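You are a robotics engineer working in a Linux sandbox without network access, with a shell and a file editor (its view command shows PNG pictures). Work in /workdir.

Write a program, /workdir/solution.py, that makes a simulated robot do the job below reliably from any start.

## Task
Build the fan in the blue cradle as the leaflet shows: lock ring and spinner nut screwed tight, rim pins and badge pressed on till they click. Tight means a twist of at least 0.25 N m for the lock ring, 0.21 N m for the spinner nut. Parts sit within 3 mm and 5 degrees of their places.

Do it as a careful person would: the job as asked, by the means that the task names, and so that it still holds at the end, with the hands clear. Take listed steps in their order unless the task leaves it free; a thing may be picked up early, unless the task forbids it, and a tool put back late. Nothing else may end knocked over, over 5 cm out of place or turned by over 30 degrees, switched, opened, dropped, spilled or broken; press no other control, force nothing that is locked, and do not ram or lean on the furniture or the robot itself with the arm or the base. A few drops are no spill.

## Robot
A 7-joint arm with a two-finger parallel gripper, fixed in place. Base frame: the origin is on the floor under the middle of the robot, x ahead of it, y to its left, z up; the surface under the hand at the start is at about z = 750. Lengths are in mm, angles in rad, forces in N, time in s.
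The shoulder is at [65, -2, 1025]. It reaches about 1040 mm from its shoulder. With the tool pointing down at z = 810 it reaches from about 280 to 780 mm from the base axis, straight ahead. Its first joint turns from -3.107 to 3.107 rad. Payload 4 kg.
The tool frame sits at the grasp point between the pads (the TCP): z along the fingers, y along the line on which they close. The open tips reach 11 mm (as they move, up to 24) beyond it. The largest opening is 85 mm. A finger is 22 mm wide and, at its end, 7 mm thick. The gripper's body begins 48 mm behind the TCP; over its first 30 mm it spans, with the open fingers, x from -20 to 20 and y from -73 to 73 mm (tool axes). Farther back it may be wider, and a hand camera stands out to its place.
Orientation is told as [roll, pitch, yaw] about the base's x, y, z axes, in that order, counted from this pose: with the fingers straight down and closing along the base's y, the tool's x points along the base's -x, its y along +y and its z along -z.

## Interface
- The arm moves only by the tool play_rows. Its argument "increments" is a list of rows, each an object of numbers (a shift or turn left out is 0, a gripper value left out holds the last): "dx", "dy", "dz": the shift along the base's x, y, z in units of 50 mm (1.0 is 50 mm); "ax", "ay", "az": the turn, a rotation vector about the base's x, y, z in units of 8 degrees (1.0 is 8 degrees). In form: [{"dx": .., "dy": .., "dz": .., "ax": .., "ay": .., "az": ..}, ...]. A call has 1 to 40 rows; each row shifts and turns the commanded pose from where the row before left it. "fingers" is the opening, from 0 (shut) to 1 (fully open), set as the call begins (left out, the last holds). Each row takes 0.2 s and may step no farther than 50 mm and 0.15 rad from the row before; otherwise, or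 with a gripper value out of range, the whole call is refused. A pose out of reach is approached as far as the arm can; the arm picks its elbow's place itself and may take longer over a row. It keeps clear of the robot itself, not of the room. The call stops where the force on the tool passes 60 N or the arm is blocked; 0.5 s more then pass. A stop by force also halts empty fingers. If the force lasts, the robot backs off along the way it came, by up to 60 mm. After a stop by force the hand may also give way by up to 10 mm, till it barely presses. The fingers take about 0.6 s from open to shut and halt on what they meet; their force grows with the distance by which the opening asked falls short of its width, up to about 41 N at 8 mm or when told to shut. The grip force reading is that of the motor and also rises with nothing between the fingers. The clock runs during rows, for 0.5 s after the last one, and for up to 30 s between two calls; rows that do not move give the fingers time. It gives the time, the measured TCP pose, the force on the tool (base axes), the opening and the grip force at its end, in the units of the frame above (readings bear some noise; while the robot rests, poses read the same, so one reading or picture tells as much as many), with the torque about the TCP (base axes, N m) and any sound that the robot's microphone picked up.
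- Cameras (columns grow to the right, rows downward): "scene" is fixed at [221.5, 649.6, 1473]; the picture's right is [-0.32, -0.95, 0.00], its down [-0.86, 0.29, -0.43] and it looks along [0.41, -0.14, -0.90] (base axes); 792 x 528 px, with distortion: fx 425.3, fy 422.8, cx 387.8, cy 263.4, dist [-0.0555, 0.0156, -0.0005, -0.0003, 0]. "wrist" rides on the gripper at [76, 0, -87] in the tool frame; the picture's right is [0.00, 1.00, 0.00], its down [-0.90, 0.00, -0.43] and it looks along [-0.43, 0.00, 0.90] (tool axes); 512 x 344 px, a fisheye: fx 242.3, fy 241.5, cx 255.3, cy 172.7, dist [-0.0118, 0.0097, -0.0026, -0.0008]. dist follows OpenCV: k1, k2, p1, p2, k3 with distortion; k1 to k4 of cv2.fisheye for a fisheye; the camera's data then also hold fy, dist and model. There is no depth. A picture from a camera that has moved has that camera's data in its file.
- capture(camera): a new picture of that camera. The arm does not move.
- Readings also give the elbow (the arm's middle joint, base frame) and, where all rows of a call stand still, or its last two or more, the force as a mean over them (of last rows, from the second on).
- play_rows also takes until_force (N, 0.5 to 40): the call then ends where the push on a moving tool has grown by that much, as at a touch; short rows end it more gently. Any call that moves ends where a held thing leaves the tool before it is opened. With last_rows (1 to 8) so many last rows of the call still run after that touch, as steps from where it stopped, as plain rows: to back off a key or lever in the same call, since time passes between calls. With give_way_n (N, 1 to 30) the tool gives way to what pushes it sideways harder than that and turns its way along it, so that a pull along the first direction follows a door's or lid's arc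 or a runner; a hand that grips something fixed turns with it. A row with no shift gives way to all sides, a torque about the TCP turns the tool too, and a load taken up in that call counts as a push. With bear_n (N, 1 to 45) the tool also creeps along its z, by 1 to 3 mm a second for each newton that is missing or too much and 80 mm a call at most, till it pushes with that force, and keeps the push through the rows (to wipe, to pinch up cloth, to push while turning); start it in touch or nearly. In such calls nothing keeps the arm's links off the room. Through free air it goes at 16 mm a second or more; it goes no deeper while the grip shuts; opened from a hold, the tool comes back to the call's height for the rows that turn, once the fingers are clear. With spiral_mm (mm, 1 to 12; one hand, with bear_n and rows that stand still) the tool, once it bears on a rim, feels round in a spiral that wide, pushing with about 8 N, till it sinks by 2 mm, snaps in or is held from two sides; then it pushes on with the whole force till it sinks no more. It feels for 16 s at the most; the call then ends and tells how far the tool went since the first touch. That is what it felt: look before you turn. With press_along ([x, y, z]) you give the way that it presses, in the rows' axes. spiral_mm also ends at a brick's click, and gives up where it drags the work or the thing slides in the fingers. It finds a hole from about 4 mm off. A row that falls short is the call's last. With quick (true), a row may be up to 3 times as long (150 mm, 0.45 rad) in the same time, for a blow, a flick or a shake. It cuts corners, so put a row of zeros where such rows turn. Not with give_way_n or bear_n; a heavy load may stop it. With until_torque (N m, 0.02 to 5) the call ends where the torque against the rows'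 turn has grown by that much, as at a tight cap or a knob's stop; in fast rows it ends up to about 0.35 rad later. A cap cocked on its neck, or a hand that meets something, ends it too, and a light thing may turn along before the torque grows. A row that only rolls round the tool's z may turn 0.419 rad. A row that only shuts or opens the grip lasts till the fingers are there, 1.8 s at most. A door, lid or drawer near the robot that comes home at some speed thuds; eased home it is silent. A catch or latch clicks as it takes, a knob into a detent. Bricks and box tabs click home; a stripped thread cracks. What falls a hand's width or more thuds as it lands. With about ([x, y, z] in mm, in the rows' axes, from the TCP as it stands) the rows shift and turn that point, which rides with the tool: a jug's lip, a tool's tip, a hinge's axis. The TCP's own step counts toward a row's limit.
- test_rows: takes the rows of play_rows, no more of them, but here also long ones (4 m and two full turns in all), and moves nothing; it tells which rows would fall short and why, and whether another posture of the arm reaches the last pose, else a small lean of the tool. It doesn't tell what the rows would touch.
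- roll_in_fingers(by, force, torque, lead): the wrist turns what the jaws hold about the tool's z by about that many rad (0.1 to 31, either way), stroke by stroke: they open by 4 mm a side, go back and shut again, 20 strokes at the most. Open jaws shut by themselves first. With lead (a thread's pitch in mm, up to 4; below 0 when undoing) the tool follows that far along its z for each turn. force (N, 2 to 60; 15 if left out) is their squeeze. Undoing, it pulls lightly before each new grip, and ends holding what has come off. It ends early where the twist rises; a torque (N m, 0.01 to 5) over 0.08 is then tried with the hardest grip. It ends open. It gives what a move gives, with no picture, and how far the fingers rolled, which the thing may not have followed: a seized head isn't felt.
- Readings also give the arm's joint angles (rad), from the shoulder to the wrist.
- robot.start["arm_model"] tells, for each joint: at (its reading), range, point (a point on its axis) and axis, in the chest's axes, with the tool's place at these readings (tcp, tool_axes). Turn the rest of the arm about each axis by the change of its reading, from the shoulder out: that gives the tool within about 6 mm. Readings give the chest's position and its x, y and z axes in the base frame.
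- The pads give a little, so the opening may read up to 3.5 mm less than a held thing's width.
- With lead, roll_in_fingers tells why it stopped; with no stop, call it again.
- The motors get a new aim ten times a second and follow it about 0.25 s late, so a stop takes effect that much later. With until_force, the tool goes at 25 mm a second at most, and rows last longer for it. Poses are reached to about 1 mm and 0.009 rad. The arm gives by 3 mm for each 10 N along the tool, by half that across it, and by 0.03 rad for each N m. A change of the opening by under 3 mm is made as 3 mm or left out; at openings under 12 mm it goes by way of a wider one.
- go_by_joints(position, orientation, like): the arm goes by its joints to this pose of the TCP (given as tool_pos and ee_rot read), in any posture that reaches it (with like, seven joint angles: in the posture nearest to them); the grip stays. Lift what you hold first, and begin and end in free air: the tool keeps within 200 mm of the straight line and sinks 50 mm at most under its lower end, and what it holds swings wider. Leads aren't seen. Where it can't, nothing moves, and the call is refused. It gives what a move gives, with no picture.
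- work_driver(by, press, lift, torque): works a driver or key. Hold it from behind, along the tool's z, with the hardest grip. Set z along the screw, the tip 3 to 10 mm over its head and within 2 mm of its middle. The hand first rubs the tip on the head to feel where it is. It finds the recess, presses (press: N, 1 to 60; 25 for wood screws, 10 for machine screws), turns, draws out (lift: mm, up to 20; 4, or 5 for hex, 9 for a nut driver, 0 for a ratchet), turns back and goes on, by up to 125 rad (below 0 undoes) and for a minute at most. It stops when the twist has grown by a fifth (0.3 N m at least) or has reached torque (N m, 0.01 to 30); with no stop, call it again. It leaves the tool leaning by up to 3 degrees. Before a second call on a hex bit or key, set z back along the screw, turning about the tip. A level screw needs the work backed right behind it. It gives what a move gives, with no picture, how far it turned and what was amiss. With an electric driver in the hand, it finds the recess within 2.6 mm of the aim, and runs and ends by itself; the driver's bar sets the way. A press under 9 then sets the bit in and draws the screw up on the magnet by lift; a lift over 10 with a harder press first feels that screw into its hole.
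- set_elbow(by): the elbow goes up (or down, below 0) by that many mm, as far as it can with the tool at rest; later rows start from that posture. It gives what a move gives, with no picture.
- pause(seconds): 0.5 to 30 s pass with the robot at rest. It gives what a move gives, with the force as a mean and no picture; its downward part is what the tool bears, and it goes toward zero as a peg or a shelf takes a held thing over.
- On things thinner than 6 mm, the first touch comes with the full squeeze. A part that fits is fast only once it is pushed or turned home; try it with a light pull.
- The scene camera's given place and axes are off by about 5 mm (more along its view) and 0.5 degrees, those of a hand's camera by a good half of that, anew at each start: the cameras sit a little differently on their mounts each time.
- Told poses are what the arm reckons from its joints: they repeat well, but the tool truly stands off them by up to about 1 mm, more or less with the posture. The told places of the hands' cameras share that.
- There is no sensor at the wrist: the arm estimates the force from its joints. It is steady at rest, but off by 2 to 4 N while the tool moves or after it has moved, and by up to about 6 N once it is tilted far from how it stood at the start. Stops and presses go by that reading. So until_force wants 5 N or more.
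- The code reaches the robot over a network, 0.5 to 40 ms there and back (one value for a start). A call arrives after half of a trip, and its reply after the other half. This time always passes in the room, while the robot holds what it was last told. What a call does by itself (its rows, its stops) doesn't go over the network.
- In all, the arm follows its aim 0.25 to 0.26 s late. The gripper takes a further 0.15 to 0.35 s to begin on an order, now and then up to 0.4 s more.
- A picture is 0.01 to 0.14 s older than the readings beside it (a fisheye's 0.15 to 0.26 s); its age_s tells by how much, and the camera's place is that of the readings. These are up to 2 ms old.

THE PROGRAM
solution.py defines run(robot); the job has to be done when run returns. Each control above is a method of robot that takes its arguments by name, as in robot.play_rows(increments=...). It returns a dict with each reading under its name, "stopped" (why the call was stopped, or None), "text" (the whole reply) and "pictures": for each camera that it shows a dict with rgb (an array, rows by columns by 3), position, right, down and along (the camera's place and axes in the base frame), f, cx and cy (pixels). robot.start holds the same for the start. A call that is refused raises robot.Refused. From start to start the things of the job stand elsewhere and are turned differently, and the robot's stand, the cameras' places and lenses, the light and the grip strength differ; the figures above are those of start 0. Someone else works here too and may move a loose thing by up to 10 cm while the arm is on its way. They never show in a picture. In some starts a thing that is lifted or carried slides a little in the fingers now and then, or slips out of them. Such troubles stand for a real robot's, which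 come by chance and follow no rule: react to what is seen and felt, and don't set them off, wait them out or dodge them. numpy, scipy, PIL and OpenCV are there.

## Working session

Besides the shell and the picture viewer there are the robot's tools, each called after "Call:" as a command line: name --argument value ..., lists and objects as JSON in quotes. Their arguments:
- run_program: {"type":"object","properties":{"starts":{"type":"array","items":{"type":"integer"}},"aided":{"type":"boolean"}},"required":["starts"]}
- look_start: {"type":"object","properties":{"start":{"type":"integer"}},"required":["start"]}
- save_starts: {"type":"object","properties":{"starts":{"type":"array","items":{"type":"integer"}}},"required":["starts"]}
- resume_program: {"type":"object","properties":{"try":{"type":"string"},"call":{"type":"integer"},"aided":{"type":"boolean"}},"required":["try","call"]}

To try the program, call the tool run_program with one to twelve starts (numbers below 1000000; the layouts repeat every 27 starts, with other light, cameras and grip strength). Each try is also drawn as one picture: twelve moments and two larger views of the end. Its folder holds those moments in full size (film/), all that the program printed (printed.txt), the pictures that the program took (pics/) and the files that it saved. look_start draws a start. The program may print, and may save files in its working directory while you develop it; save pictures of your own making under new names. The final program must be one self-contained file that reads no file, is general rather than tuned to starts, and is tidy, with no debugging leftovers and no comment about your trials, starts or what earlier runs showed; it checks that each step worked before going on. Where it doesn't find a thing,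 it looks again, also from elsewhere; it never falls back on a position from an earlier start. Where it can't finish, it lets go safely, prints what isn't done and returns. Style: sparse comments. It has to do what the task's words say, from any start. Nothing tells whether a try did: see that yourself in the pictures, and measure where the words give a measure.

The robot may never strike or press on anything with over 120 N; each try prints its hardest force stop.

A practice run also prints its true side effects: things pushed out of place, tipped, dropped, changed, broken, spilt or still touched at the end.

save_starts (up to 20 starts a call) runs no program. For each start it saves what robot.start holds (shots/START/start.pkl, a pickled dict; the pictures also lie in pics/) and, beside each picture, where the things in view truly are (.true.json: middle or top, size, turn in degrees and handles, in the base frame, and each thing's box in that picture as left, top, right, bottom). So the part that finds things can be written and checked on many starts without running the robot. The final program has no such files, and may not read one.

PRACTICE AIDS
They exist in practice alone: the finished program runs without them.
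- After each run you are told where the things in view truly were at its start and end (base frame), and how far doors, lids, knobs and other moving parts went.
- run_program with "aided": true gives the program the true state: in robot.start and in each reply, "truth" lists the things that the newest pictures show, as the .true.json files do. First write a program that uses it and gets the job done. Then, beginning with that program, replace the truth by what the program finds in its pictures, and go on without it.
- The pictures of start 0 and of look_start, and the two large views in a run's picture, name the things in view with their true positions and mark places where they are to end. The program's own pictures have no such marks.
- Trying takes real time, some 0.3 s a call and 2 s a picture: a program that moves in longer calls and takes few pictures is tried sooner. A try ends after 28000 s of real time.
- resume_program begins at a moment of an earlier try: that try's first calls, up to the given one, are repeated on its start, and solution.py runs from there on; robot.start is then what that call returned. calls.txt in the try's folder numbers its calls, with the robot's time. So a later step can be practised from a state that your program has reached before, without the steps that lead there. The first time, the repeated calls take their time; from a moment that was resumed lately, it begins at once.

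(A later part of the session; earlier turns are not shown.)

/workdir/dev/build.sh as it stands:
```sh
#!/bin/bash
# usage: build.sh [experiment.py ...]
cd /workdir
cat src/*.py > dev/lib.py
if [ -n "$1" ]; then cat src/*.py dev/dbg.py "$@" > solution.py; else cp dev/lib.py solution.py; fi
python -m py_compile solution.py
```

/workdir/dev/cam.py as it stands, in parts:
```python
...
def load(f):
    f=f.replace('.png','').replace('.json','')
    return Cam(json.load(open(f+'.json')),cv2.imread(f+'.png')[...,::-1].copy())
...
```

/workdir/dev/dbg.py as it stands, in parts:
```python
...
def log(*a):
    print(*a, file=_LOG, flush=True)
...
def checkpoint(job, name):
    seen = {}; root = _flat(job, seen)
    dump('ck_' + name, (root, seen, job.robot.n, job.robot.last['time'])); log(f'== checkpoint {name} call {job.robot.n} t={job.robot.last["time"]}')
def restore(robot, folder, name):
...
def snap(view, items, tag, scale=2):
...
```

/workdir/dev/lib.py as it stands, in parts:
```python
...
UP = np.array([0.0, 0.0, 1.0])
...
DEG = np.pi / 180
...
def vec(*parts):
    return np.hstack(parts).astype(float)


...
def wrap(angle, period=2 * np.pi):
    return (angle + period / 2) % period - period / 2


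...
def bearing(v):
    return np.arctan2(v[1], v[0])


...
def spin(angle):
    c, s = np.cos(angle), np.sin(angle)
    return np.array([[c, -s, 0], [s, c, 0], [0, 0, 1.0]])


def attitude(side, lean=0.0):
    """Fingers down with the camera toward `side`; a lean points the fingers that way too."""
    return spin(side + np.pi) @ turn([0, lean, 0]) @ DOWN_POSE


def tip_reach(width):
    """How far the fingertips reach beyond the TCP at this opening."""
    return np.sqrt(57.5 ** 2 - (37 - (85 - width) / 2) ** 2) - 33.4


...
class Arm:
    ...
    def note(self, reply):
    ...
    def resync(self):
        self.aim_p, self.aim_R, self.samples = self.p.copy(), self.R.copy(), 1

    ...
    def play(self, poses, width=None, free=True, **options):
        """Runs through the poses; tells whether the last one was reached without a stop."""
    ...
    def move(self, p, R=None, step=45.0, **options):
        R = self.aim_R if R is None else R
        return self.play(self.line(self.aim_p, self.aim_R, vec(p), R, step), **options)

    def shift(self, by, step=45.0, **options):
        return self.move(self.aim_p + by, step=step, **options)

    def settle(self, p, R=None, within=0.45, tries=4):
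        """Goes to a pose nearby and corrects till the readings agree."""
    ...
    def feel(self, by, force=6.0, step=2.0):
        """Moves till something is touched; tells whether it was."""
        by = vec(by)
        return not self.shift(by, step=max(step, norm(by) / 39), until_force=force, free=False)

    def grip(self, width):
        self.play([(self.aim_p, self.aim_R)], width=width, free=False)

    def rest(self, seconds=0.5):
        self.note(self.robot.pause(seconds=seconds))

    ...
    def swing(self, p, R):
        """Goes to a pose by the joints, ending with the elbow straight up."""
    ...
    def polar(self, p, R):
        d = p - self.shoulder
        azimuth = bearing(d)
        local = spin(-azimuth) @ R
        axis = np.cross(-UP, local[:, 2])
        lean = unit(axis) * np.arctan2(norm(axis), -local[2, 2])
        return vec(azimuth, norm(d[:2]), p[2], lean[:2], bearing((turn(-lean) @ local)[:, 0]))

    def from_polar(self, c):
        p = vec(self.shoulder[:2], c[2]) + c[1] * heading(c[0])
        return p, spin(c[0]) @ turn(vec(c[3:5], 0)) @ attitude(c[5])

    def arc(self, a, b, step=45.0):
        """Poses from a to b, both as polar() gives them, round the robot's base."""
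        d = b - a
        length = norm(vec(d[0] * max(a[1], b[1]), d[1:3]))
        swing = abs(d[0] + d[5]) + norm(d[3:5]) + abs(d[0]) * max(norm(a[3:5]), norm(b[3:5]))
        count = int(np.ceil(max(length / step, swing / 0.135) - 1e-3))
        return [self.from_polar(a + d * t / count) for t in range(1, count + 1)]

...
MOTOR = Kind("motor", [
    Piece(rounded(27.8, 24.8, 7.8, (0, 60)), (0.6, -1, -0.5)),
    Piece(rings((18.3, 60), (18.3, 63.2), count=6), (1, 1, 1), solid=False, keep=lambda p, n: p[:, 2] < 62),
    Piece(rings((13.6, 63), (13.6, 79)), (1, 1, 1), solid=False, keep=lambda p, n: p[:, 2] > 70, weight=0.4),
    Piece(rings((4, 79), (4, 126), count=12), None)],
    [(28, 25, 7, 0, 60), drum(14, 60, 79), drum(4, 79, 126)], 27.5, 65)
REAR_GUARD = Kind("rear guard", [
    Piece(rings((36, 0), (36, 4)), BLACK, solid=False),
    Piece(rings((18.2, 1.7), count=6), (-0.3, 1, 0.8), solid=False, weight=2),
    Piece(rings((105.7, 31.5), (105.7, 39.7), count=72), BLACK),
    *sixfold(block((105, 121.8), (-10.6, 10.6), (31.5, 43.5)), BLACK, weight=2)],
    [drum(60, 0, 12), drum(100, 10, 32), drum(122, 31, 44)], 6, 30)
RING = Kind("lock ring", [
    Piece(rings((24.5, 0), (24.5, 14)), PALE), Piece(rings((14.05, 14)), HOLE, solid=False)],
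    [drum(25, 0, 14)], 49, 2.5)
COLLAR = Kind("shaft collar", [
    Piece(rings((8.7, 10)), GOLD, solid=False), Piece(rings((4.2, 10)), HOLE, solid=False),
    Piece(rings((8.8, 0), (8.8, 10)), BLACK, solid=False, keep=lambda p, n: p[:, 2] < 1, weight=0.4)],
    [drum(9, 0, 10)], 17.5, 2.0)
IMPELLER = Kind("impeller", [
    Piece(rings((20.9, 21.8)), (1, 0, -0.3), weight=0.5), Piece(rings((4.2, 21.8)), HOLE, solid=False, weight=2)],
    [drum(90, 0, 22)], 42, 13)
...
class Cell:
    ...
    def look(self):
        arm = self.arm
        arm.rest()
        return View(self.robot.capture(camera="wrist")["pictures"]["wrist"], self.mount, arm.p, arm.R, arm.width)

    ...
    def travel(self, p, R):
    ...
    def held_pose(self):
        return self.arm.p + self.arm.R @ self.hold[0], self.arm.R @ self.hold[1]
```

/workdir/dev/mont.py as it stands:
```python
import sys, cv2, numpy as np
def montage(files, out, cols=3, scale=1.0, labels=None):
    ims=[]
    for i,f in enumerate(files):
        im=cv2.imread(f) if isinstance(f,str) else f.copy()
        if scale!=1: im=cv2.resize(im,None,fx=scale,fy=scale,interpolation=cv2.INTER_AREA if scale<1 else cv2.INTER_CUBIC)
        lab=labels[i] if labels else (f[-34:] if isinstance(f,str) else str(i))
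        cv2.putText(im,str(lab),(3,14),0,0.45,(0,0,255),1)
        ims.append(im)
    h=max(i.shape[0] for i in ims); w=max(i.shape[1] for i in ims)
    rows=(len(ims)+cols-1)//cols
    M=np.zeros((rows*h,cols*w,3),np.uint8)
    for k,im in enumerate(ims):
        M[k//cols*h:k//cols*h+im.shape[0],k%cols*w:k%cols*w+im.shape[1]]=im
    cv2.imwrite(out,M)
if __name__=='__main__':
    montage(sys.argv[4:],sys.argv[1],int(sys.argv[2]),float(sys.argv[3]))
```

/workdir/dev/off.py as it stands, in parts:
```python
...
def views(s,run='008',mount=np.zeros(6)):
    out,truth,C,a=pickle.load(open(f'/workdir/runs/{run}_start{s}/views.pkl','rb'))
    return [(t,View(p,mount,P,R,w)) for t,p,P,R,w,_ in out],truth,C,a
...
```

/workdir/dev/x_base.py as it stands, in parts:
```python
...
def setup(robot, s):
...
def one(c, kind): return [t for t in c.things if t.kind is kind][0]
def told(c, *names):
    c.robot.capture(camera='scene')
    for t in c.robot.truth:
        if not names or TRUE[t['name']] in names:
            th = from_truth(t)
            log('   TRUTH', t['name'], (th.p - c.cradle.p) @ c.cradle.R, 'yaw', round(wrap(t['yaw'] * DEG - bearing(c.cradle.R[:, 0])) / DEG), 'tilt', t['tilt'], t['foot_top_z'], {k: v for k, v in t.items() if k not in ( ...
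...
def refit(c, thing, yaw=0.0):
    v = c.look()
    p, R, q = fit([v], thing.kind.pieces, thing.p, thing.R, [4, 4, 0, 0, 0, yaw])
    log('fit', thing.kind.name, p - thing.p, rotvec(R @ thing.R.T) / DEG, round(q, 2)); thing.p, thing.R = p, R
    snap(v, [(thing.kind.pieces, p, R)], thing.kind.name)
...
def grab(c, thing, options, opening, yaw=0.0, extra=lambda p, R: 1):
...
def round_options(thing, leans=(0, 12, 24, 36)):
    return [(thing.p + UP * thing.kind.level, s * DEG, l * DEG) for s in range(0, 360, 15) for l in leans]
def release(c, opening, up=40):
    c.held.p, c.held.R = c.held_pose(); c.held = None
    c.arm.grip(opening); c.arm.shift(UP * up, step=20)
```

```bash
cd /workdir && cut -c1-400 runs/011_start3/log.txt; python dev/mont.py view/a.png 3 0.6 runs/011_start3/s*.jpg; tail -2 runs/011_start3/calls.txt
```

```text
restored rg 53 61.9 61.9
grasp lock ring (np.float64(1.9959814640444806), array([ 457. , -338. ,  752.5]), 5.497787143782138, 0.0, 12, 1.0)
  #54 play1 {'fingers': 1.0} t63.4 p[521.4, 100.7, 923.3] f[0.11, -1.03, -1.9] m[0.08, -0.11, 0.0] w85.2 g0.0 
  #55 play14  t67.0 p[456.6, -338.3, 818.3] f[0.9, -0.4, 0.6] m[0.16, 0.0, -0.06] w85.2 g0.0 
fit lock ring [ 0.24 -0.38  0.  ] [0. 0. 0.] 0.9
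  #58 play1 {'fingers': 0.82} t69.3 p[457.2, -338.2, 799.0] f[-0.9, -1.0, 2.0] m[0.04, -0.17, -0.03] w70.3 g0.1 
  #59 play1  t70.1 p[457.3, -338.2, 799.1] f[-0.8, -1.1, 2.3] m[0.03, -0.16, -0.02] w70.3 g0.0 
  #60 play7 {'until_force': 8} t72.0 p[457.3, -338.1, 772.4] f[-0.6, -0.8, 0.2] m[0.08, -0.15, 0.03] w70.3 g0.0 
  #61 play1  t72.8 p[457.4, -338.3, 773.8] f[-1.2, -1.8, 0.1] m[0.24, -0.27, -0.09] w70.3 g0.1 
  #62 play1 {'fingers': 0.0} t74.7 p[457.5, -338.0, 774.0] f[-0.52, -0.99, 0.4] m[0.09, -0.02, -0.07] w48.8 g36.2 
in hand lock ring [-1.23 -0.41  1.48] [ 0.24 -1.41 -0.4 ] 0.88
  #65 play2  t76.7 p[456.9, -338.2, 803.9] f[0.2, -0.5, 0.7] m[0.11, 0.0, 0.05] w48.8 g37.3 
in hand lock ring [-1.22 -0.61  1.44] [-0.17 -1.52  0.  ] 0.86
  #68 play32  t84.8 p[469.2, 191.9, 925.2] f[-0.2, 0.3, -0.7] m[-0.05, -0.03, 0.08] w48.8 g36.9 
  #69 set_ {'by': 80} t85.9 p[468.8, 191.6, 925.7] f[-1.8, -1.8, 0.5] m[0.15, -0.23, 0.04] w48.8 g36.5 out of reach, approached as far as the arm can: row 1
  #70 play1  t86.6 p[468.9, 190.5, 914.7] f[0.8, -0.9, 1.9] m[0.1, -0.04, 0.0] w48.8 g36.7 
  #71 play5  t88.2 p[469.0, 190.5, 870.4] f[-0.3, 0.7, -0.2] m[-0.07, 0.01, -0.08] w48.8 g37.1 
  #72 play1  t88.9 p[469.4, 190.6, 870.5] f[-0.5, 1.0, 0.6] m[-0.34, -0.11, -0.17] w48.8 g36.4 
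== checkpoint ring_over call 72 t=88.9
  #73 play13 {'until_force': 6} t91.6 p[469.6, 190.0, 855.3] f[0.5, -0.4, 2.1] m[-0.05, 0.1, -0.19] w48.8 g36.0 stopped in row 11: the force on the tool changed by as much as was asked; the commanded pose now lies on the row's line, as far along as the tool got
ring at [ 0.54 -0.65 69.86]
in hand lock ring [ 0.01 -0.08 -0.5 ] [ 0.2  -1.29 -0.  ] 0.72
  #76 play4 {'bear_n': 6, 'until_torque': 0.15} t93.6 p[469.8, 190.2, 855.2] f[-1.7, -1.2, 0.1] m[0.15, -0.33, -0.1] w48.8 g36.5 stopped in row 2: the torque grew by the amount asked; the commanded pose is now the measured one
ring at [ 0.69 -0.49 69.76] 2.002
  #77 play4 {'bear_n': 6, 'until_torque': 0.15} t94.7 p[469.9, 190.3, 855.2] f[0.0, -0.9, 1.2] m[0.08, 0.0, -0.13] w48.8 g36.8 stopped in row 2: the torque grew by the amount asked; the commanded pose is now the measured one
ring at [ 0.69 -0.56 69.76] 1.888
  #78 play4 {'bear_n': 6, 'until_torque': 0.15} t96.0 p[469.9, 190.3, 855.1] f[0.4, -0.8, 1.0] m[0.09, 0.02, -0.05] w48.8 g36.0 stopped in row 3: the torque grew by the amount asked; the commanded pose is now the measured one
ring at [ 0.46 -0.82 69.66] 1.611
  #79 play4 {'bear_n': 6, 'until_torque': 0.15} t97.7 p[469.9, 190.3, 855.0] f[-0.4, 0.6, 0.1] m[-0.1, 0.02, 0.03] w48.8 g36.3 stopped in row 3: the torque grew by the amount asked; the commanded pose is now the measured one
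ring at [-0.05 -1.01 69.56] 1.187
  #80 play4 {'bear_n': 6, 'until_torque': 0.15} t99.7 p[469.9, 190.2, 854.8] f[-1.6, 1.2, 4.0] m[-0.32, -0.03, 0.09] w48.8 g36.3 
ring at [-0.94 -0.75 69.36] 0.393
   TRUTH lock ring [-0.47  0.12 81.  ] yaw 62 tilt 0 [831.0, 845.0] {}
== checkpoint ring_on call 81 t=99.7
  #82 roll {'by': 12.0, 'force': 20, 'torque': 0.1, 'lead': 2.0} t149.9 p[469.9, 190.0, 852.7] f[-0.74, -0.14, 0.48] m[0.08, -0.14, 0.07] w72.5 g0.1 fingers rolled: 12.008 | strokes: 5
   TRUTH lock ring [-0.47  0.12 79.  ] yaw 93 tilt 0 [829.0, 843.0] {}
84 151.0 s pause
85 151.1 s capture
```

View /workdir/view/a.png

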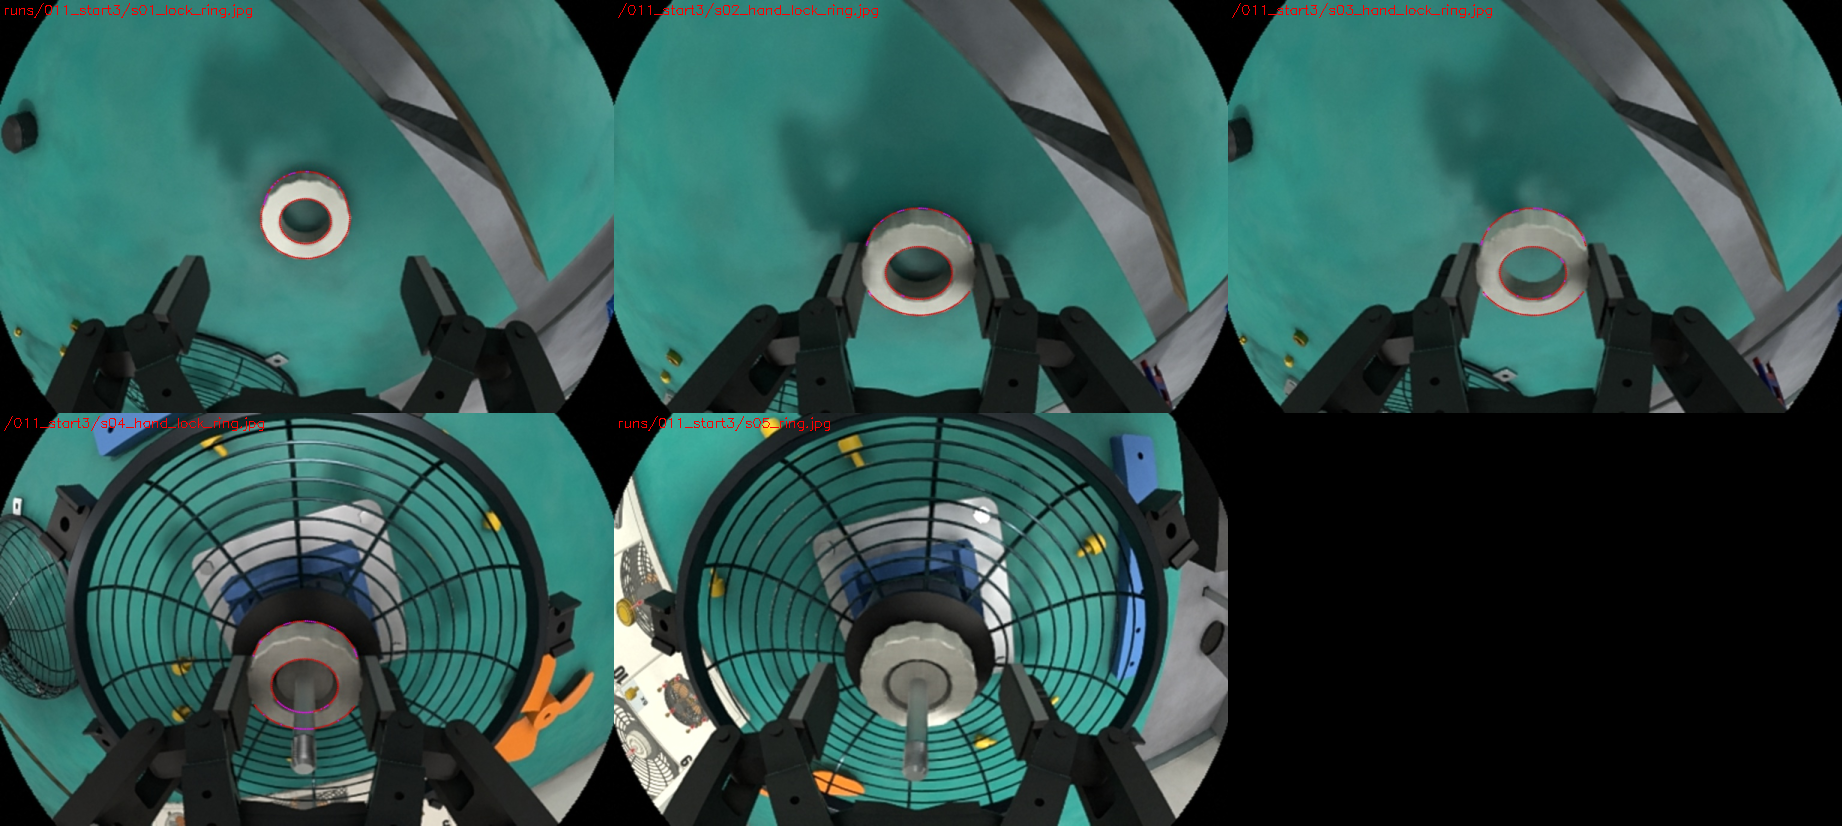

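```bash
cd /workdir && cat > dev/x2.py <<'EOF'
def run(robot):
    c = restore(robot, '011_start3', 'ring_on'); arm = c.arm
    c.robot.n = 85; arm.note(robot.start); arm.resync(); arm.opening = 72
    for k in range(3):
        r = arm.note(c.robot.roll_in_fingers(by=31.0, force=20, torque=0.35, lead=1.25)); arm.resync()
        log({k: v for k, v in r.items() if k not in _KEYS + ('text', 'pictures')})
        told(c, RING, MOTOR, REAR_GUARD)
        if r['fingers rolled'] < 30: break
    snap(c.look(), [], 'ring')
    c.held = None
    checkpoint(c, 'ring')
    arm.grip(0); arm.rest()
    for k in range(24):
        arm.play([(arm.aim_p, spin(-0.04) @ arm.aim_R)], free=False); log('      yaw', round(bearing(arm.R[:, 0]), 3))
        if k % 6 == 5: told(c, RING, MOTOR)
EOF
dev/build.sh dev/x_base.py dev/x2.py
```

```text
(no output)
```

Call:
resume_program --try "011_start3" --call 85 --aided true

```text
start 3: the program ran to its end; ended at 237 s after 34 calls; force stops 0; side effects: sf lock is still touched; picture: runs/012_start3/film.png
truly, at the start (base frame, mm): fan motor middle [608.0, 35.0, 813.0], turned 24.0 degrees; dished rear guard middle [384.0, 496.0, 772.0], turned -86.0 degrees; shaft collar middle [534.0, -56.0, 755.0], turned 74.0 degrees; small impeller middle [663.0, 418.0, 761.0], turned -165.0 degrees; small front guard middle [380.0, -103.0, 782.0], turned -95.0 degrees; lock ring middle [457.0, -338.0, 757.0], turned -27.0 degrees; spinner nut middle [656.0, -237.0, 761.0], turned -29.0 degrees; centre badge middle [569.0, 598.0, 755.0], turned -90.0 degrees; rim pin middle [346.0, 169.0, 756.0], turned 23.0 degrees; rim pin middle [488.0, 81.0, 756.0], turned 102.0 degrees; rim pin middle [379.0, 306.0, 756.0],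 turned -139.0 degrees; rim pin middle [439.0, 339.0, 756.0], turned 156.0 degrees; rim pin middle [625.0, 132.0, 756.0], turned -105.0 degrees; rim pin middle [536.0, 49.0, 756.0], turned 109.0 degrees; leaflet middle [789.0, 76.0, 883.0], turned -85.0 degrees
truly, at the end (base frame, mm): fan motor middle [468.0, 187.0, 825.0], turned 90.0 degrees; dished rear guard middle [468.0, 186.0, 844.0], turned -93.0 degrees; small impeller middle [663.0, 418.0, 761.0], turned -165.0 degrees; small front guard middle [380.0, -103.0, 782.0], turned -95.0 degrees; lock ring middle [468.0, 186.0, 835.0], turned -23.0 degrees; spinner nut middle [656.0, -237.0, 761.0], turned -29.0 degrees; centre badge middle [569.0, 598.0, 755.0], turned -90.0 degrees; rim pin middle [346.0, 169.0, 756.0], turned 23.0 degrees; rim pin middle [379.0, 306.0, 756.0], turned -139.0 degrees; rim pin middle [439.0, 339.0, 756.0], turned 156.0 degrees; rim pin middle [625.0, 132.0, 756.0], turned -105.0 degrees; leaflet middle [789.0, 76.0, 883.0], turned -85.0 degrees
```

```bash
cd /workdir && cut -c1-400 runs/012_start3/log.txt | paste -sd'\n' | sed -z 's/\n      yaw/ yaw/g'
```

```text
restored ring_on 81 99.7 151.1
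  #86 roll {'by': 31.0, 'force': 20, 'torque': 0.35, 'lead': 1.25} t214.5 p[470.2, 189.9, 853.6] f[-0.98, 0.52, -0.39] m[-0.31, -0.28, -0.08] w71.5 g0.0 fingers rolled: 13.963 | strokes: 5
{'stopped': None, 'mean force': [-0.98, 0.52, -0.39], 'fingers rolled': 13.963, 'strokes': 5}
   TRUTH fan motor [-0.47  0.12 10.  ] yaw 90 tilt 0 [760.0, 886.0] {}
   TRUTH dished rear guard [-0.47 -0.88 70.  ] yaw -91 tilt 0 [820.0, 864.0] {}
   TRUTH lock ring [-0.47  0.12 76.  ] yaw 13 tilt 0 [826.0, 840.0] {}
== checkpoint ring call 89 t=215.6
  #90 play1 {'fingers': 0.0} t217.4 p[470.2, 189.7, 853.6] f[-1.39, 0.52, -1.05] m[-0.21, -0.31, -0.13] w48.4 g36.6 
  #92 play1  t219.2 p[470.3, 189.7, 853.5] f[-1.8, 2.0, 0.7] m[-0.3, -0.3, -0.16] w48.4 g36.9  yaw 3.063
  #93 play1  t219.9 p[470.3, 189.7, 853.5] f[-1.0, -1.0, 2.1] m[0.07, -0.15, 0.09] w48.4 g36.5  yaw 3.024
  #94 play1  t220.7 p[470.3, 189.7, 853.5] f[-1.2, -0.3, 0.5] m[0.02, -0.19, -0.13] w48.4 g36.8  yaw 2.983
  #95 play1  t221.4 p[470.4, 189.8, 853.5] f[0.9, -2.2, 1.7] m[0.11, 0.11, -0.01] w48.4 g36.2  yaw 2.941
  #96 play1  t222.2 p[470.5, 189.9, 853.5] f[0.8, -1.7, 0.8] m[0.24, 0.25, 0.02] w48.4 g36.9  yaw 2.903
  #97 play1  t222.9 p[470.5, 189.9, 853.5] f[-3.3, -1.2, 0.8] m[-0.01, -0.52, 0.03] w48.4 g36.7  yaw 2.857
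   TRUTH fan motor [-0.47  0.12 10.  ] yaw 89 tilt 0 [760.0, 886.0] {}
   TRUTH lock ring [-0.47  0.12 76.  ] yaw -1 tilt 0 [826.0, 840.0] {}
  #99 play1  t223.7 p[470.5, 190.0, 853.5] f[-1.7, -1.5, 0.2] m[0.02, -0.27, -0.08] w48.4 g36.4  yaw 2.821
  #100 play1  t224.5 p[470.5, 189.9, 853.5] f[-1.5, 0.3, 1.4] m[-0.18, -0.26, -0.01] w48.4 g36.9  yaw 2.782
  #101 play1  t225.2 p[470.5, 189.9, 853.4] f[0.2, 1.5, 0.5] m[-0.19, 0.0, -0.07] w48.4 g36.6  yaw 2.742
  #102 play1  t226.0 p[470.5, 189.8, 853.4] f[0.6, -0.8, -1.1] m[0.12, 0.04, -0.26] w48.4 g36.8  yaw 2.705
  #103 play1  t226.7 p[470.4, 189.9, 853.4] f[0.2, -0.2, -0.1] m[0.04, 0.06, -0.08] w48.4 g36.8  yaw 2.658
  #104 play1  t227.5 p[470.4, 189.9, 853.4] f[-1.0, 1.0, 1.2] m[-0.24, -0.11, -0.08] w48.4 g36.2  yaw 2.622
   TRUTH fan motor [-0.47  0.12 10.  ] yaw 89 tilt 0 [760.0, 886.0] {}
   TRUTH lock ring [-0.47  0.12 76.  ] yaw -14 tilt 0 [826.0, 840.0] {}
  #106 play1  t228.3 p[470.3, 189.7, 853.3] f[-0.1, 2.1, 0.4] m[-0.16, 0.01, -0.07] w48.4 g36.4  yaw 2.582
  #107 play1  t229.0 p[470.1, 189.6, 853.3] f[-1.5, 1.9, -0.3] m[-0.18, -0.15, -0.05] w48.4 g36.0  yaw 2.545
  #108 play1  t229.8 p[469.4, 188.5, 853.3] f[1.2, 4.0, -0.4] m[-0.32, 0.12, 0.01] w48.4 g36.5  yaw 2.505
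  #109 play1  t230.5 p[469.4, 188.8, 853.2] f[1.0, 3.8, -1.0] m[-0.27, 0.1, -0.03] w48.4 g36.8  yaw 2.505
  #110 play1  t231.3 p[469.1, 188.3, 853.4] f[1.6, 5.2, -0.5] m[-0.05, -0.04, -0.09] w48.4 g37.0  yaw 2.501
  #111 play1  t232.0 p[468.8, 187.8, 853.6] f[3.9, 6.5, -0.5] m[0.11, -0.26, -0.05] w48.4 g37.3  yaw 2.501
   TRUTH fan motor [-1.47 -0.88 10.  ] yaw 90 tilt 1 [760.0, 887.0] {}
   TRUTH lock ring [-1.47 -1.88 76.  ] yaw -21 tilt 1 [826.0, 841.0] {}
  #113 play1  t232.8 p[468.6, 187.4, 853.8] f[5.1, 6.0, 0.5] m[0.34, -0.24, -0.04] w48.4 g36.5  yaw 2.493
  #114 play1  t233.6 p[468.6, 187.1, 854.0] f[6.5, 6.9, 1.2] m[0.33, -0.06, 0.0] w48.4 g36.5  yaw 2.491
  #115 play1  t234.3 p[468.3, 186.5, 854.5] f[4.5, 9.8, -0.4] m[0.58, -0.5, -0.13] w48.4 g36.2  yaw 2.479
  #116 play1  t235.1 p[468.1, 186.2, 854.7] f[7.7, 10.3, -1.1] m[0.54, -0.37, -0.17] w48.4 g37.1  yaw 2.479
  #117 play1  t235.8 p[467.5, 185.5, 854.9] f[8.3, 10.6, -0.7] m[0.84, -0.36, -0.08] w48.4 g36.7  yaw 2.469
  #118 play1  t236.6 p[467.4, 185.0, 855.2] f[8.3, 11.3, -0.5] m[0.93, -0.52, -0.07] w48.4 g36.7  yaw 2.47
   TRUTH fan motor [-2.47 -2.87 10.  ] yaw 90 tilt 4 [760.0, 890.0] {}
   TRUTH lock ring [-2.47 -3.87 76.  ] yaw -23 tilt 4 [826.0, 844.0] {}
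```

```bash
cd /workdir && cat > dev/x2.py <<'EOF'
def run(robot):
    c = restore(robot, '012_start3', 'ring'); arm = c.arm
    for k in range(3):
        r = arm.note(c.robot.roll_in_fingers(by=31.0, force=20, torque=0.35, lead=1.4)); arm.resync()
        log({k: v for k, v in r.items() if k not in _KEYS + ('text', 'pictures')}, r['joint angles'])
        told(c, RING, MOTOR, REAR_GUARD)
        if len(r) > 17: break
        if r['fingers rolled'] < 10: break
    snap(c.look(), [], 'ring')
    checkpoint(c, 'ring')
    az = bearing(arm.p - arm.shoulder)
    arm.play(arm.arc(arm.polar(arm.p, arm.R), arm.polar(arm.p, attitude(az + 1.0))))
    arm.grip(0); arm.rest()
    for k in range(30):
        arm.play([(arm.aim_p, spin(-0.04) @ arm.aim_R)], free=False); log('      yaw', round(bearing(arm.R[:, 0]), 3))
        if k % 6 == 5: told(c, RING, MOTOR)
EOF
dev/build.sh dev/x_base.py dev/x2.py
```

```text
(no output)
```

Call:
resume_program --try "012_start3" --call 89 --aided true

```text
start 3: the program ran to its end; ended at 310 s after 42 calls; force stops 0; side effects: sf lock is still touched; picture: runs/013_start3/film.png
truly, at the start (base frame, mm): fan motor middle [608.0, 35.0, 813.0], turned 24.0 degrees; dished rear guard middle [384.0, 496.0, 772.0], turned -86.0 degrees; shaft collar middle [534.0, -56.0, 755.0], turned 74.0 degrees; small impeller middle [663.0, 418.0, 761.0], turned -165.0 degrees; small front guard middle [380.0, -103.0, 782.0], turned -95.0 degrees; lock ring middle [457.0, -338.0, 757.0], turned -27.0 degrees; spinner nut middle [656.0, -237.0, 761.0], turned -29.0 degrees; centre badge middle [569.0, 598.0, 755.0], turned -90.0 degrees; rim pin middle [346.0, 169.0, 756.0], turned 23.0 degrees; rim pin middle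 [488.0, 81.0, 756.0], turned 102.0 degrees; rim pin middle [379.0, 306.0, 756.0], turned -139.0 degrees; rim pin middle [439.0, 339.0, 756.0], turned 156.0 degrees; rim pin middle [625.0, 132.0, 756.0], turned -105.0 degrees; rim pin middle [536.0, 49.0, 756.0], turned 109.0 degrees; leaflet middle [789.0, 76.0, 883.0], turned -85.0 degrees
truly, at the end (base frame, mm): fan motor middle [470.0, 190.0, 823.0], turned 89.0 degrees; dished rear guard middle [470.0, 190.0, 842.0], turned -93.0 degrees; shaft collar middle [534.0, -56.0, 755.0], turned 74.0 degrees; small impeller middle [663.0, 418.0, 761.0], turned -165.0 degrees; small front guard middle [380.0, -103.0, 782.0], turned -95.0 degrees; lock ring middle [470.0, 190.0, 831.0], turned 169.0 degrees; spinner nut middle [656.0, -237.0, 761.0], turned -29.0 degrees; centre badge middle [569.0, 598.0, 755.0], turned -90.0 degrees; rim pin middle [346.0, 169.0, 756.0], turned 23.0 degrees; rim pin middle [488.0, 81.0, 756.0], turned 102.0 degrees; rim pin middle [379.0, 306.0, 756.0], turned -139.0 degrees; rim pin middle [439.0, 339.0, 756.0], turned 156.0 degrees; rim pin middle [625.0, 132.0, 756.0], turned -105.0 degrees; rim pin middle [536.0, 49.0, 756.0], turned 109.0 degrees; leaflet middle [789.0, 76.0, 883.0], turned -85.0 degrees
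```

```bash
cd /workdir && cut -c1-400 runs/013_start3/log.txt | sed -z 's/\n      yaw/ yaw/g' | sed -E 's/play1  t[0-9.]+ p\[[^]]*\]//; s/w48.. g3...//'
```

```text
restored ring 89 215.6 215.6
  #90 roll {'by': 31.0, 'force': 20, 'torque': 0.35, 'lead': 1.4} t280.2 p[469.5, 190.3, 852.8] f[-1.28, 0.38, 0.08] m[-0.18, -0.2, -0.02] w71.5 g0.0 fingers rolled: 9.442 | strokes: 6 | stopped: the twist at the wrist rose to the torque asked for
{'stopped': 'the twist at the wrist rose to the torque asked for', 'mean force': [-1.28, 0.38, 0.08], 'fingers rolled': 9.442, 'strokes': 6} [0.529, 0.553, 0.126, 1.799, -0.073, 0.773, -0.679]
   TRUTH fan motor [-0.47  0.12 10.  ] yaw 91 tilt 0 [760.0, 886.0] {}
   TRUTH dished rear guard [-0.47  0.12 70.  ] yaw -90 tilt 0 [820.0, 864.0] {}
   TRUTH lock ring [-0.47  0.12 74.  ] yaw 178 tilt 0 [824.0, 838.0] {}
== checkpoint ring call 93 t=281.3
  #94 play14  t284.8 p[470.1, 190.2, 852.3] f[0.1, -1.3, 0.0] m[0.13, -0.08, -0.03] w71.5 g0.1 
  #95 play1 {'fingers': 0.0} t286.4 p[470.1, 190.0, 852.4] f[1.22, -1.18, 0.82] m[0.18, 0.07, 0.11] w49.6 g36.5 
  #97  f[0.2, -0.6, 1.5] m[0.02, -0.35, 0.06] w49.6 g37.3  yaw 1.398
  #98  f[0.6, 0.6, 0.3] m[-0.16, -0.49, 0.58] w49.6 g36.0  yaw 1.379
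  #99  f[2.8, 1.2, 0.6] m[-0.09, -0.42, 0.65] w49.2 g35.7  yaw 1.336
  #100  f[2.3, 1.4, 0.4] m[-0.17, -0.63, 0.38]   yaw 1.292
  #101  f[3.4, 1.1, -1.2] m[-0.16, -0.16, 0.34]   yaw 1.252
  #102  f[3.8, 1.6, 0.2] m[-0.04, 0.01, 0.67]   yaw 1.224
   TRUTH fan motor [-0.47  0.12 10.  ] yaw 89 tilt 0 [760.0, 886.0] {}
   TRUTH lock ring [-0.47  0.12 74.  ] yaw 175 tilt 0 [824.0, 838.0] {}
  #104  f[3.5, -0.6, 1.3] m[0.09, -0.06, 0.87]   yaw 1.193
  #105  f[1.9, -1.1, 0.8] m[0.13, -0.25, 0.95]   yaw 1.154
  #106  f[3.6, 0.3, 0.7] m[0.01, -0.14, 1.06]   yaw 1.115
  #107  f[3.5, 0.2, -0.1] m[0.14, -0.03, 1.02]   yaw 1.081
  #108  f[2.8, 1.0, 0.3] m[0.19, -0.46, 0.88] w49.2 g35.1  yaw 1.039
  #109  f[4.4, -2.3, -2.3] m[0.29, 0.01, 0.98] w49.6 g35.7  yaw 0.997
   TRUTH fan motor [-0.47  0.12 10.  ] yaw 89 tilt 0 [760.0, 886.0] {}
   TRUTH lock ring [-0.47  0.12 74.  ] yaw 170 tilt 0 [824.0, 838.0] {}
  #111  f[1.3, -0.8, 0.0] m[0.04, -0.17, 0.84] w49.6 g36.9  yaw 0.955
  #112  f[1.9, -1.1, 1.4] m[0.28, -0.41, 0.96] w49.9 g36.9  yaw 0.909
  #113  f[2.0, -0.3, -0.6] m[-0.04, -0.42, 0.81] w49.9 g37.3  yaw 0.868
  #114  f[2.5, 0.8, -0.4] m[-0.15, -0.08, 0.66] w49.9 g36.9  yaw 0.826
  #115  f[2.9, -1.1, 0.5] m[0.04, -0.19, 0.73] w49.6 g36.9  yaw 0.782
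  #116  f[3.9, -1.1, -0.1] m[0.09, -0.14, 0.42] w49.6 g36.1  yaw 0.74
   TRUTH fan motor [-0.47  0.12 10.  ] yaw 89 tilt 0 [760.0, 886.0] {}
   TRUTH lock ring [-0.47  0.12 74.  ] yaw 170 tilt 0 [824.0, 838.0] {}
  #118  f[0.9, -0.8, -1.1] m[-0.12, -0.62, 0.17] w49.2 g34.6  yaw 0.693
  #119  f[2.1, 0.0, 0.1] m[-0.05, -0.17, 0.17]   yaw 0.652
  #120  f[1.1, 0.6, -0.3] m[-0.16, -0.05, 0.36]   yaw 0.615
  #121  f[0.6, -1.0, -0.1] m[-0.14, 0.01, 0.71]   yaw 0.585
  #122  f[-0.3, -2.8, 0.9] m[0.26, -0.26, 1.11]   yaw 0.554
  #123  f[3.2, -2.9, 0.7] m[0.58, 0.14, 1.15] w49.2 g34.8  yaw 0.515
   TRUTH fan motor [-0.47  0.12 10.  ] yaw 89 tilt 0 [760.0, 886.0] {}
   TRUTH lock ring [-0.47  0.12 74.  ] yaw 169 tilt 0 [824.0, 838.0] {}
  #125  f[1.3, -0.5, 0.3] m[0.16, -0.03, 1.03] w49.6 g35.8  yaw 0.47
  #126  f[2.1, -1.3, -0.3] m[-0.12, -0.19, 0.88] w49.6 g36.7  yaw 0.43
  #127  f[0.7, 0.3, -0.7] m[-0.25, -0.21, 0.96] w49.9 g36.7  yaw 0.391
  #128  f[0.6, -0.2, 0.2] m[-0.23, -0.25, 0.54] w49.9 g36.4  yaw 0.347
  #129  f[0.1, -0.2, 0.4] m[-0.14, -0.2, 0.8] w49.9 g36.4  yaw 0.306
  #130  f[1.6, -1.9, 0.5] m[0.15, -0.24, 0.63] w49.6 g36.7  yaw 0.257
   TRUTH fan motor [-0.47  0.12 10.  ] yaw 89 tilt 0 [760.0, 886.0] {}
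   TRUTH lock ring [-0.47  0.12 74.  ] yaw 169 tilt 0 [824.0, 838.0] {}
```

```bash
cd /workdir && cat > dev/x3.py <<'EOF'
def thread(c, thing, start, end, psi=0.0, force=6):
    arm = c.arm; m = one(c, MOTOR)
    R = attitude(bearing(m.p - arm.shoulder) + psi)
    def at(h): return m.p + UP * h - R @ c.hold[0], R
    c.travel(*at(start + 14))
    arm.settle(*at(start + 3), within=0.3)
    arm.feel((end - start - 5) * UP, force); log(thing.kind.name, 'at', c.held_pose()[0] - m.p)
    snap(c.look(), [(thing.kind.pieces, *c.held_pose())], 'placed')
def run(robot):
    c = restore(robot, '013_start3', 'ring'); arm = c.arm
    m = one(c, MOTOR); r = one(c, RING); r.p = m.p + 64 * UP
    arm.shift(UP * 75)
    k = one(c, COLLAR)
    grab(c, k, round_options(k), 36)
    thread(c, k, 126, 79)
    release(c, 30, 70); told(c, COLLAR)
    checkpoint(c, 'collar')
    i = one(c, IMPELLER)
    az = bearing(i.p - arm.shoulder)
    arm.grip(85); c.travel(i.p + UP * 75, attitude(az)); refit(c, i)
    arm.grip(48)
    yaw = bearing(i.R[:, 0])
    for d, off in ((0, 0), (15, 0), (30, 0), (-15, 0), (20, 8), (20, -8), (-20, 8), (-20, -8)):
        side = yaw + d * DEG + np.pi / 2; side += 2 * np.pi / 3 * round(wrap(az - side) / (2 * np.pi / 3))
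        R = attitude(side); p = i.p + UP * (26 + tip_reach(48)) + R[:, 0] * off
        arm.move(vec(arm.p[:2], p[2])); arm.settle(p, R)
        hit = arm.feel(-22 * UP, 5); log('   probe', d, off, hit, 'tip', round(arm.p[2] - tip_reach(48) - 750, 1))
    arm.shift(UP * 40); told(c, IMPELLER)
EOF
dev/build.sh dev/x_base.py dev/x3.py
```

```text
(no output)
```

Call:
resume_program --try "013_start3" --call 93 --aided true

```text
start 3: the program crashed; ended at 310 s after 22 calls; force stops 0; side effects: none; picture: runs/014_start3/film.png
truly, at the start (base frame, mm): fan motor middle [608.0, 35.0, 813.0], turned 24.0 degrees; dished rear guard middle [384.0, 496.0, 772.0], turned -86.0 degrees; shaft collar middle [534.0, -56.0, 755.0], turned 74.0 degrees; small impeller middle [663.0, 418.0, 761.0], turned -165.0 degrees; small front guard middle [380.0, -103.0, 782.0], turned -95.0 degrees; lock ring middle [457.0, -338.0, 757.0], turned -27.0 degrees; spinner nut middle [656.0, -237.0, 761.0], turned -29.0 degrees; centre badge middle [569.0, 598.0, 755.0], turned -90.0 degrees; rim pin middle [346.0, 169.0, 756.0], turned 23.0 degrees; rim pin middle [488.0, 81.0, 756.0], turned 102.0 degrees; rim pin middle [379.0, 306.0, 756.0], turned -139.0 degrees; rim pin middle [439.0, 339.0, 756.0], turned 156.0 degrees; rim pin middle [625.0, 132.0, 756.0], turned -105.0 degrees; rim pin middle [536.0, 49.0, 756.0], turned 109.0 degrees; leaflet middle [789.0, 76.0, 883.0], turned -85.0 degrees
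truly, at the end (base frame, mm): fan motor middle [470.0, 190.0, 823.0], turned 91.0 degrees; dished rear guard middle [470.0, 190.0, 842.0], turned -90.0 degrees; shaft collar middle [470.0, 190.0, 845.0], turned 99.0 degrees; small impeller middle [663.0, 418.0, 761.0], turned -165.0 degrees; small front guard middle [380.0, -103.0, 782.0], turned -95.0 degrees; lock ring middle [470.0, 190.0, 831.0], turned 178.0 degrees; spinner nut middle [656.0, -237.0, 761.0], turned -29.0 degrees; centre badge middle [569.0, 598.0, 755.0], turned -90.0 degrees; rim pin middle [346.0, 169.0, 756.0], turned 23.0 degrees; rim pin middle [488.0, 81.0, 756.0], turned 102.0 degrees; rim pin middle [379.0, 306.0, 756.0], turned -139.0 degrees; rim pin middle [439.0, 339.0, 756.0], turned 156.0 degrees; rim pin middle [625.0, 132.0, 756.0], turned -105.0 degrees; leaflet middle [789.0, 76.0, 883.0], turned -85.0 degrees
Traceback (most recent call last):
  File "solution.py", line 796, in run
    arm.grip(85); c.travel(i.p + UP * 75, attitude(az)); refit(c, i)
                  ~~~~~~~~^^^^^^^^^^^^^^^^^^^^^^^^^^^^^
  File "solution.py", line 619, in travel
    arm.play(self.route(p, R))
             ~~~~~~~~~~^^^^^^
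  File "solution.py", line 615, in route
    raise Trouble("no clear way")
<run_path>.Trouble: no clear way
```

```bash
cd /workdir && grep -vE "play[0-9]+  " runs/014_start3/log.txt | cut -c1-200; python dev/mont.py view/a.png 4 0.48 runs/014_start3/s*.jpg
```

```text
restored ring 93 281.3 281.4
grasp shaft collar (np.float64(1.9941317132339111), array([534., -56., 752.]), 0.0, 0.0, 12, 1.0)
  #95 play1 {'fingers': 1.0} t283.6 p[469.4, 190.6, 927.4] f[-0.95, 0.39, 0.11] m[-0.21, -0.23, -0.09] w85.2 g0.0 
fit shaft collar [ 0.07 -0.43  0.  ] [0. 0. 0.] 0.95
  #99 play1 {'fingers': 0.42} t288.6 p[533.9, -56.5, 800.8] f[-0.4, -1.0, 0.3] m[-0.02, -0.23, -0.17] w36.4 g0.1 
  #101 play7 {'until_force': 8} t291.3 p[534.4, -56.4, 776.5] f[-0.7, 0.3, -0.1] m[-0.23, -0.24, -0.1] w36.4 g0.1 
  #103 play1 {'fingers': 0.0} t293.2 p[534.4, -56.5, 776.6] f[-0.49, -0.4, 0.25] m[-0.06, -0.13, 0.02] w17.2 g36.5 
in hand shaft collar [-0.23  0.1  -0.34] [ 0.02 -2.72 -0.09] 0.68
  #109 play26 {'until_force': 6} t304.9 p[471.1, 190.4, 866.6] f[-0.6, -1.9, 1.1] m[0.02, -0.01, -0.05] w17.2 g37.0 stopped in row 26: the force on the tool changed by as much as was asked; the comman
shaft collar at [ 0.72  0.16 80.  ]
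  #112 play1 {'fingers': 0.35} t307.1 p[471.2, 190.4, 866.6] f[-0.36, -1.77, 0.54] m[0.01, -0.02, -0.04] w30.4 g0.1 
   TRUTH shaft collar [-0.47  0.12 90.  ] yaw 99 tilt 0 [840.0, 850.0] {}
== checkpoint collar call 114 t=308.5
  #115 play1 {'fingers': 1.0} t309.9 p[470.7, 190.5, 936.7] f[-0.26, -0.1, -0.23] m[-0.13, -0.08, -0.15] w85.2 g0.1 
```

```bash
cd /workdir && python - <<'EOF'
import pickle,numpy as np
for s in [0,3,8,10,14,21,25,26]:
    _,truth,C,a=pickle.load(open(f'runs/009_start{s}/views.pkl','rb'))
    print(s,round(np.hypot(C[0]-60,C[1])),{t['name'].split()[-1][:4]+t['name'][0]:int(np.hypot(t['centre'][0]-60,t['centre'][1])) for t in truth if t['name'] not in('rim pin','leaflet')})
EOF
cat > dev/x3b.py <<'EOF'
def run(robot):
    c = setup(robot, 21); arm = c.arm
    arm.swing(*arm.from_polar(vec(0.5, 470, 1000, 0, 0, 0)))
    i = one(c, IMPELLER)
    az = bearing(i.p - arm.shoulder)
    c.travel(i.p + UP * 75, attitude(az)); refit(c, i)
    arm.grip(48)
    yaw = bearing(i.R[:, 0])
    for d, off in ((0, 0), (15, 0), (30, 0), (-15, 0), (-30, 0), (20, 8), (20, -8), (-20, 8), (-20, -8), (0, 8), (0, -8), (40, 8), (40, -8)):
        side = yaw + d * DEG + np.pi / 2; side += 2 * np.pi / 3 * round(wrap(az - side) / (2 * np.pi / 3))
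        R = attitude(side); p = i.p + UP * (26 + tip_reach(48)) + R[:, 0] * off
        arm.move(vec(arm.p[:2], p[2])); arm.settle(p, R)
        hit = arm.feel(-22 * UP, 5); log('   probe', d, off, hit, 'tip', round(arm.p[2] - tip_reach(48) - 750, 1))
        told(c, IMPELLER)
    arm.shift(UP * 40)
EOF
dev/build.sh dev/x_base.py dev/x3b.py
```

```text
0 560 {'motof': 666, 'guard': 492, 'colls': 478, 'impes': 767, 'guars': 688, 'ringl': 792, 'nuts': 600, 'badgc': 703}
3 452 {'motof': 549, 'guard': 592, 'colls': 477, 'impes': 733, 'guars': 336, 'ringl': 521, 'nuts': 641, 'badgc': 785}
8 497 {'motof': 867, 'guard': 468, 'colls': 798, 'impes': 703, 'guars': 601, 'ringl': 454, 'nuts': 629, 'badgc': 778}
10 531 {'motof': 686, 'guard': 499, 'colls': 445, 'impes': 679, 'guars': 568, 'ringl': 788, 'nuts': 737, 'badgc': 864}
14 410 {'motof': 670, 'guard': 448, 'colls': 384, 'impes': 691, 'guars': 460, 'ringl': 529, 'nuts': 783, 'badgc': 686}
21 532 {'motof': 419, 'guard': 554, 'colls': 873, 'impes': 724, 'guars': 558, 'ringl': 690, 'nuts': 465, 'badgc': 893}
25 588 {'motof': 561, 'guard': 518, 'colls': 595, 'impes': 839, 'guars': 706, 'ringl': 911, 'nuts': 706, 'badgc': 673}
26 491 {'motof': 485, 'guard': 689, 'colls': 548, 'impes': 726, 'guars': 279, 'ringl': 310, 'nuts': 477, 'badgc': 838}
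```

```bash
cd /workdir && sed -i 's/setup(robot, 21)/setup(robot, 10)/' dev/x3b.py && dev/build.sh dev/x_base.py dev/x3b.py
```

```text
(no output)
```

Call:
run_program --starts '[10]' --aided true

```text
start 10: the program ran to its end; ended at 82 s after 82 calls; force stops 0; side effects: none; picture: runs/015_start10/film.png
truly, at the start (base frame, mm): fan motor middle [671.0, 314.0, 813.0], turned 134.0 degrees; dished rear guard middle [219.0, 474.0, 772.0], turned -45.0 degrees; shaft collar middle [482.0, 142.0, 755.0], turned -50.0 degrees; small impeller middle [431.0, 569.0, 761.0], turned -25.0 degrees; small front guard middle [625.0, 62.0, 782.0], turned -48.0 degrees; lock ring middle [848.0, -32.0, 757.0], turned 167.0 degrees; spinner nut middle [775.0, 181.0, 761.0], turned -118.0 degrees; centre badge middle [504.0, 742.0, 755.0], turned 141.0 degrees; rim pin middle [249.0, 266.0, 756.0], turned -37.0 degrees; rim pin middle [546.0, 411.0, 756.0], turned 109.0 degrees; rim pin middle [519.0, 395.0, 761.0], turned 58.0 degrees; rim pin middle [390.0, 255.0, 756.0], turned -72.0 degrees; rim pin middle [338.0, 371.0, 756.0], turned -172.0 degrees; rim pin middle [396.0, 402.0, 756.0], turned -105.0 degrees
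truly, at the end (base frame, mm): fan motor middle [671.0, 314.0, 813.0], turned 134.0 degrees; dished rear guard middle [219.0, 474.0, 772.0], turned -45.0 degrees; small impeller middle [432.0, 568.0, 761.0], turned -24.0 degrees; small front guard middle [625.0, 62.0, 782.0], turned -48.0 degrees; lock ring middle [848.0, -32.0, 757.0], turned 167.0 degrees; spinner nut middle [775.0, 181.0, 761.0], turned -118.0 degrees; centre badge middle [504.0, 742.0, 755.0], turned 141.0 degrees; rim pin middle [249.0, 266.0, 756.0], turned -37.0 degrees; rim pin middle [546.0, 411.0, 756.0], turned 109.0 degrees; rim pin middle [519.0, 395.0, 761.0], turned 58.0 degrees; rim pin middle [390.0, 255.0, 756.0], turned -72.0 degrees; rim pin middle [338.0, 371.0, 756.0], turned -172.0 degrees; leaflet middle [797.0, 428.0, 883.0], turned -45.0 degrees
```

```bash
cd /workdir && grep -E "probe|TRUTH|fit" runs/015_start10/log.txt | cut -c1-100 | sed -z 's/\n   TRUTH small impeller//g'
```

```text
fit impeller [0.74 0.77 0.  ] [0. 0. 0.] 0.89
   probe 0 0 True tip 19.1 [139.85 215.36  -3.  ] yaw -70 tilt 2 [747.0, 776.0] {}
   probe 15 0 True tip 18.8 [140.56 214.65  -7.  ] yaw -70 tilt 4 [743.0, 781.0] {}
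   probe 30 0 True tip 19.0 [140.56 214.65  -7.  ] yaw -70 tilt 4 [743.0, 781.0] {}
   probe -15 0 True tip 19.7 [139.15 214.65  -2.  ] yaw -70 tilt 1 [748.0, 775.0] {}
   probe -30 0 True tip 19.3 [139.85 215.36  -4.  ] yaw -70 tilt 2 [746.0, 778.0] {}
   probe 20 8 True tip 18.9 [139.85 213.95  -7.  ] yaw -70 tilt 4 [743.0, 781.0] {}
   probe 20 -8 True tip 18.1 [139.72 213.98  -4.  ] yaw -69 tilt 3 [746.0, 778.0] {}
   probe -20 8 True tip 19.6 [139.01 214.69  -2.  ] yaw -69 tilt 1 [748.0, 775.0] {}
   probe -20 -8 True tip 19.1 [139.72 215.4   -4.  ] yaw -69 tilt 3 [746.0, 779.0] {}
   probe 0 8 True tip 19.7 [139.01 214.69   0.  ] yaw -69 tilt 0 [750.0, 772.0] {}
   probe 0 -8 True tip 14.5 [139.72 213.98  -2.  ] yaw -69 tilt 2 [748.0, 775.0] {}
   probe 40 8 True tip 8.2 [139.01 214.69  -3.  ] yaw -69 tilt 2 [747.0, 776.0] {}
   probe 40 -8 True tip 19.5 [139.72 213.98  -1.  ] yaw -69 tilt 1 [749.0, 774.0] {}
```

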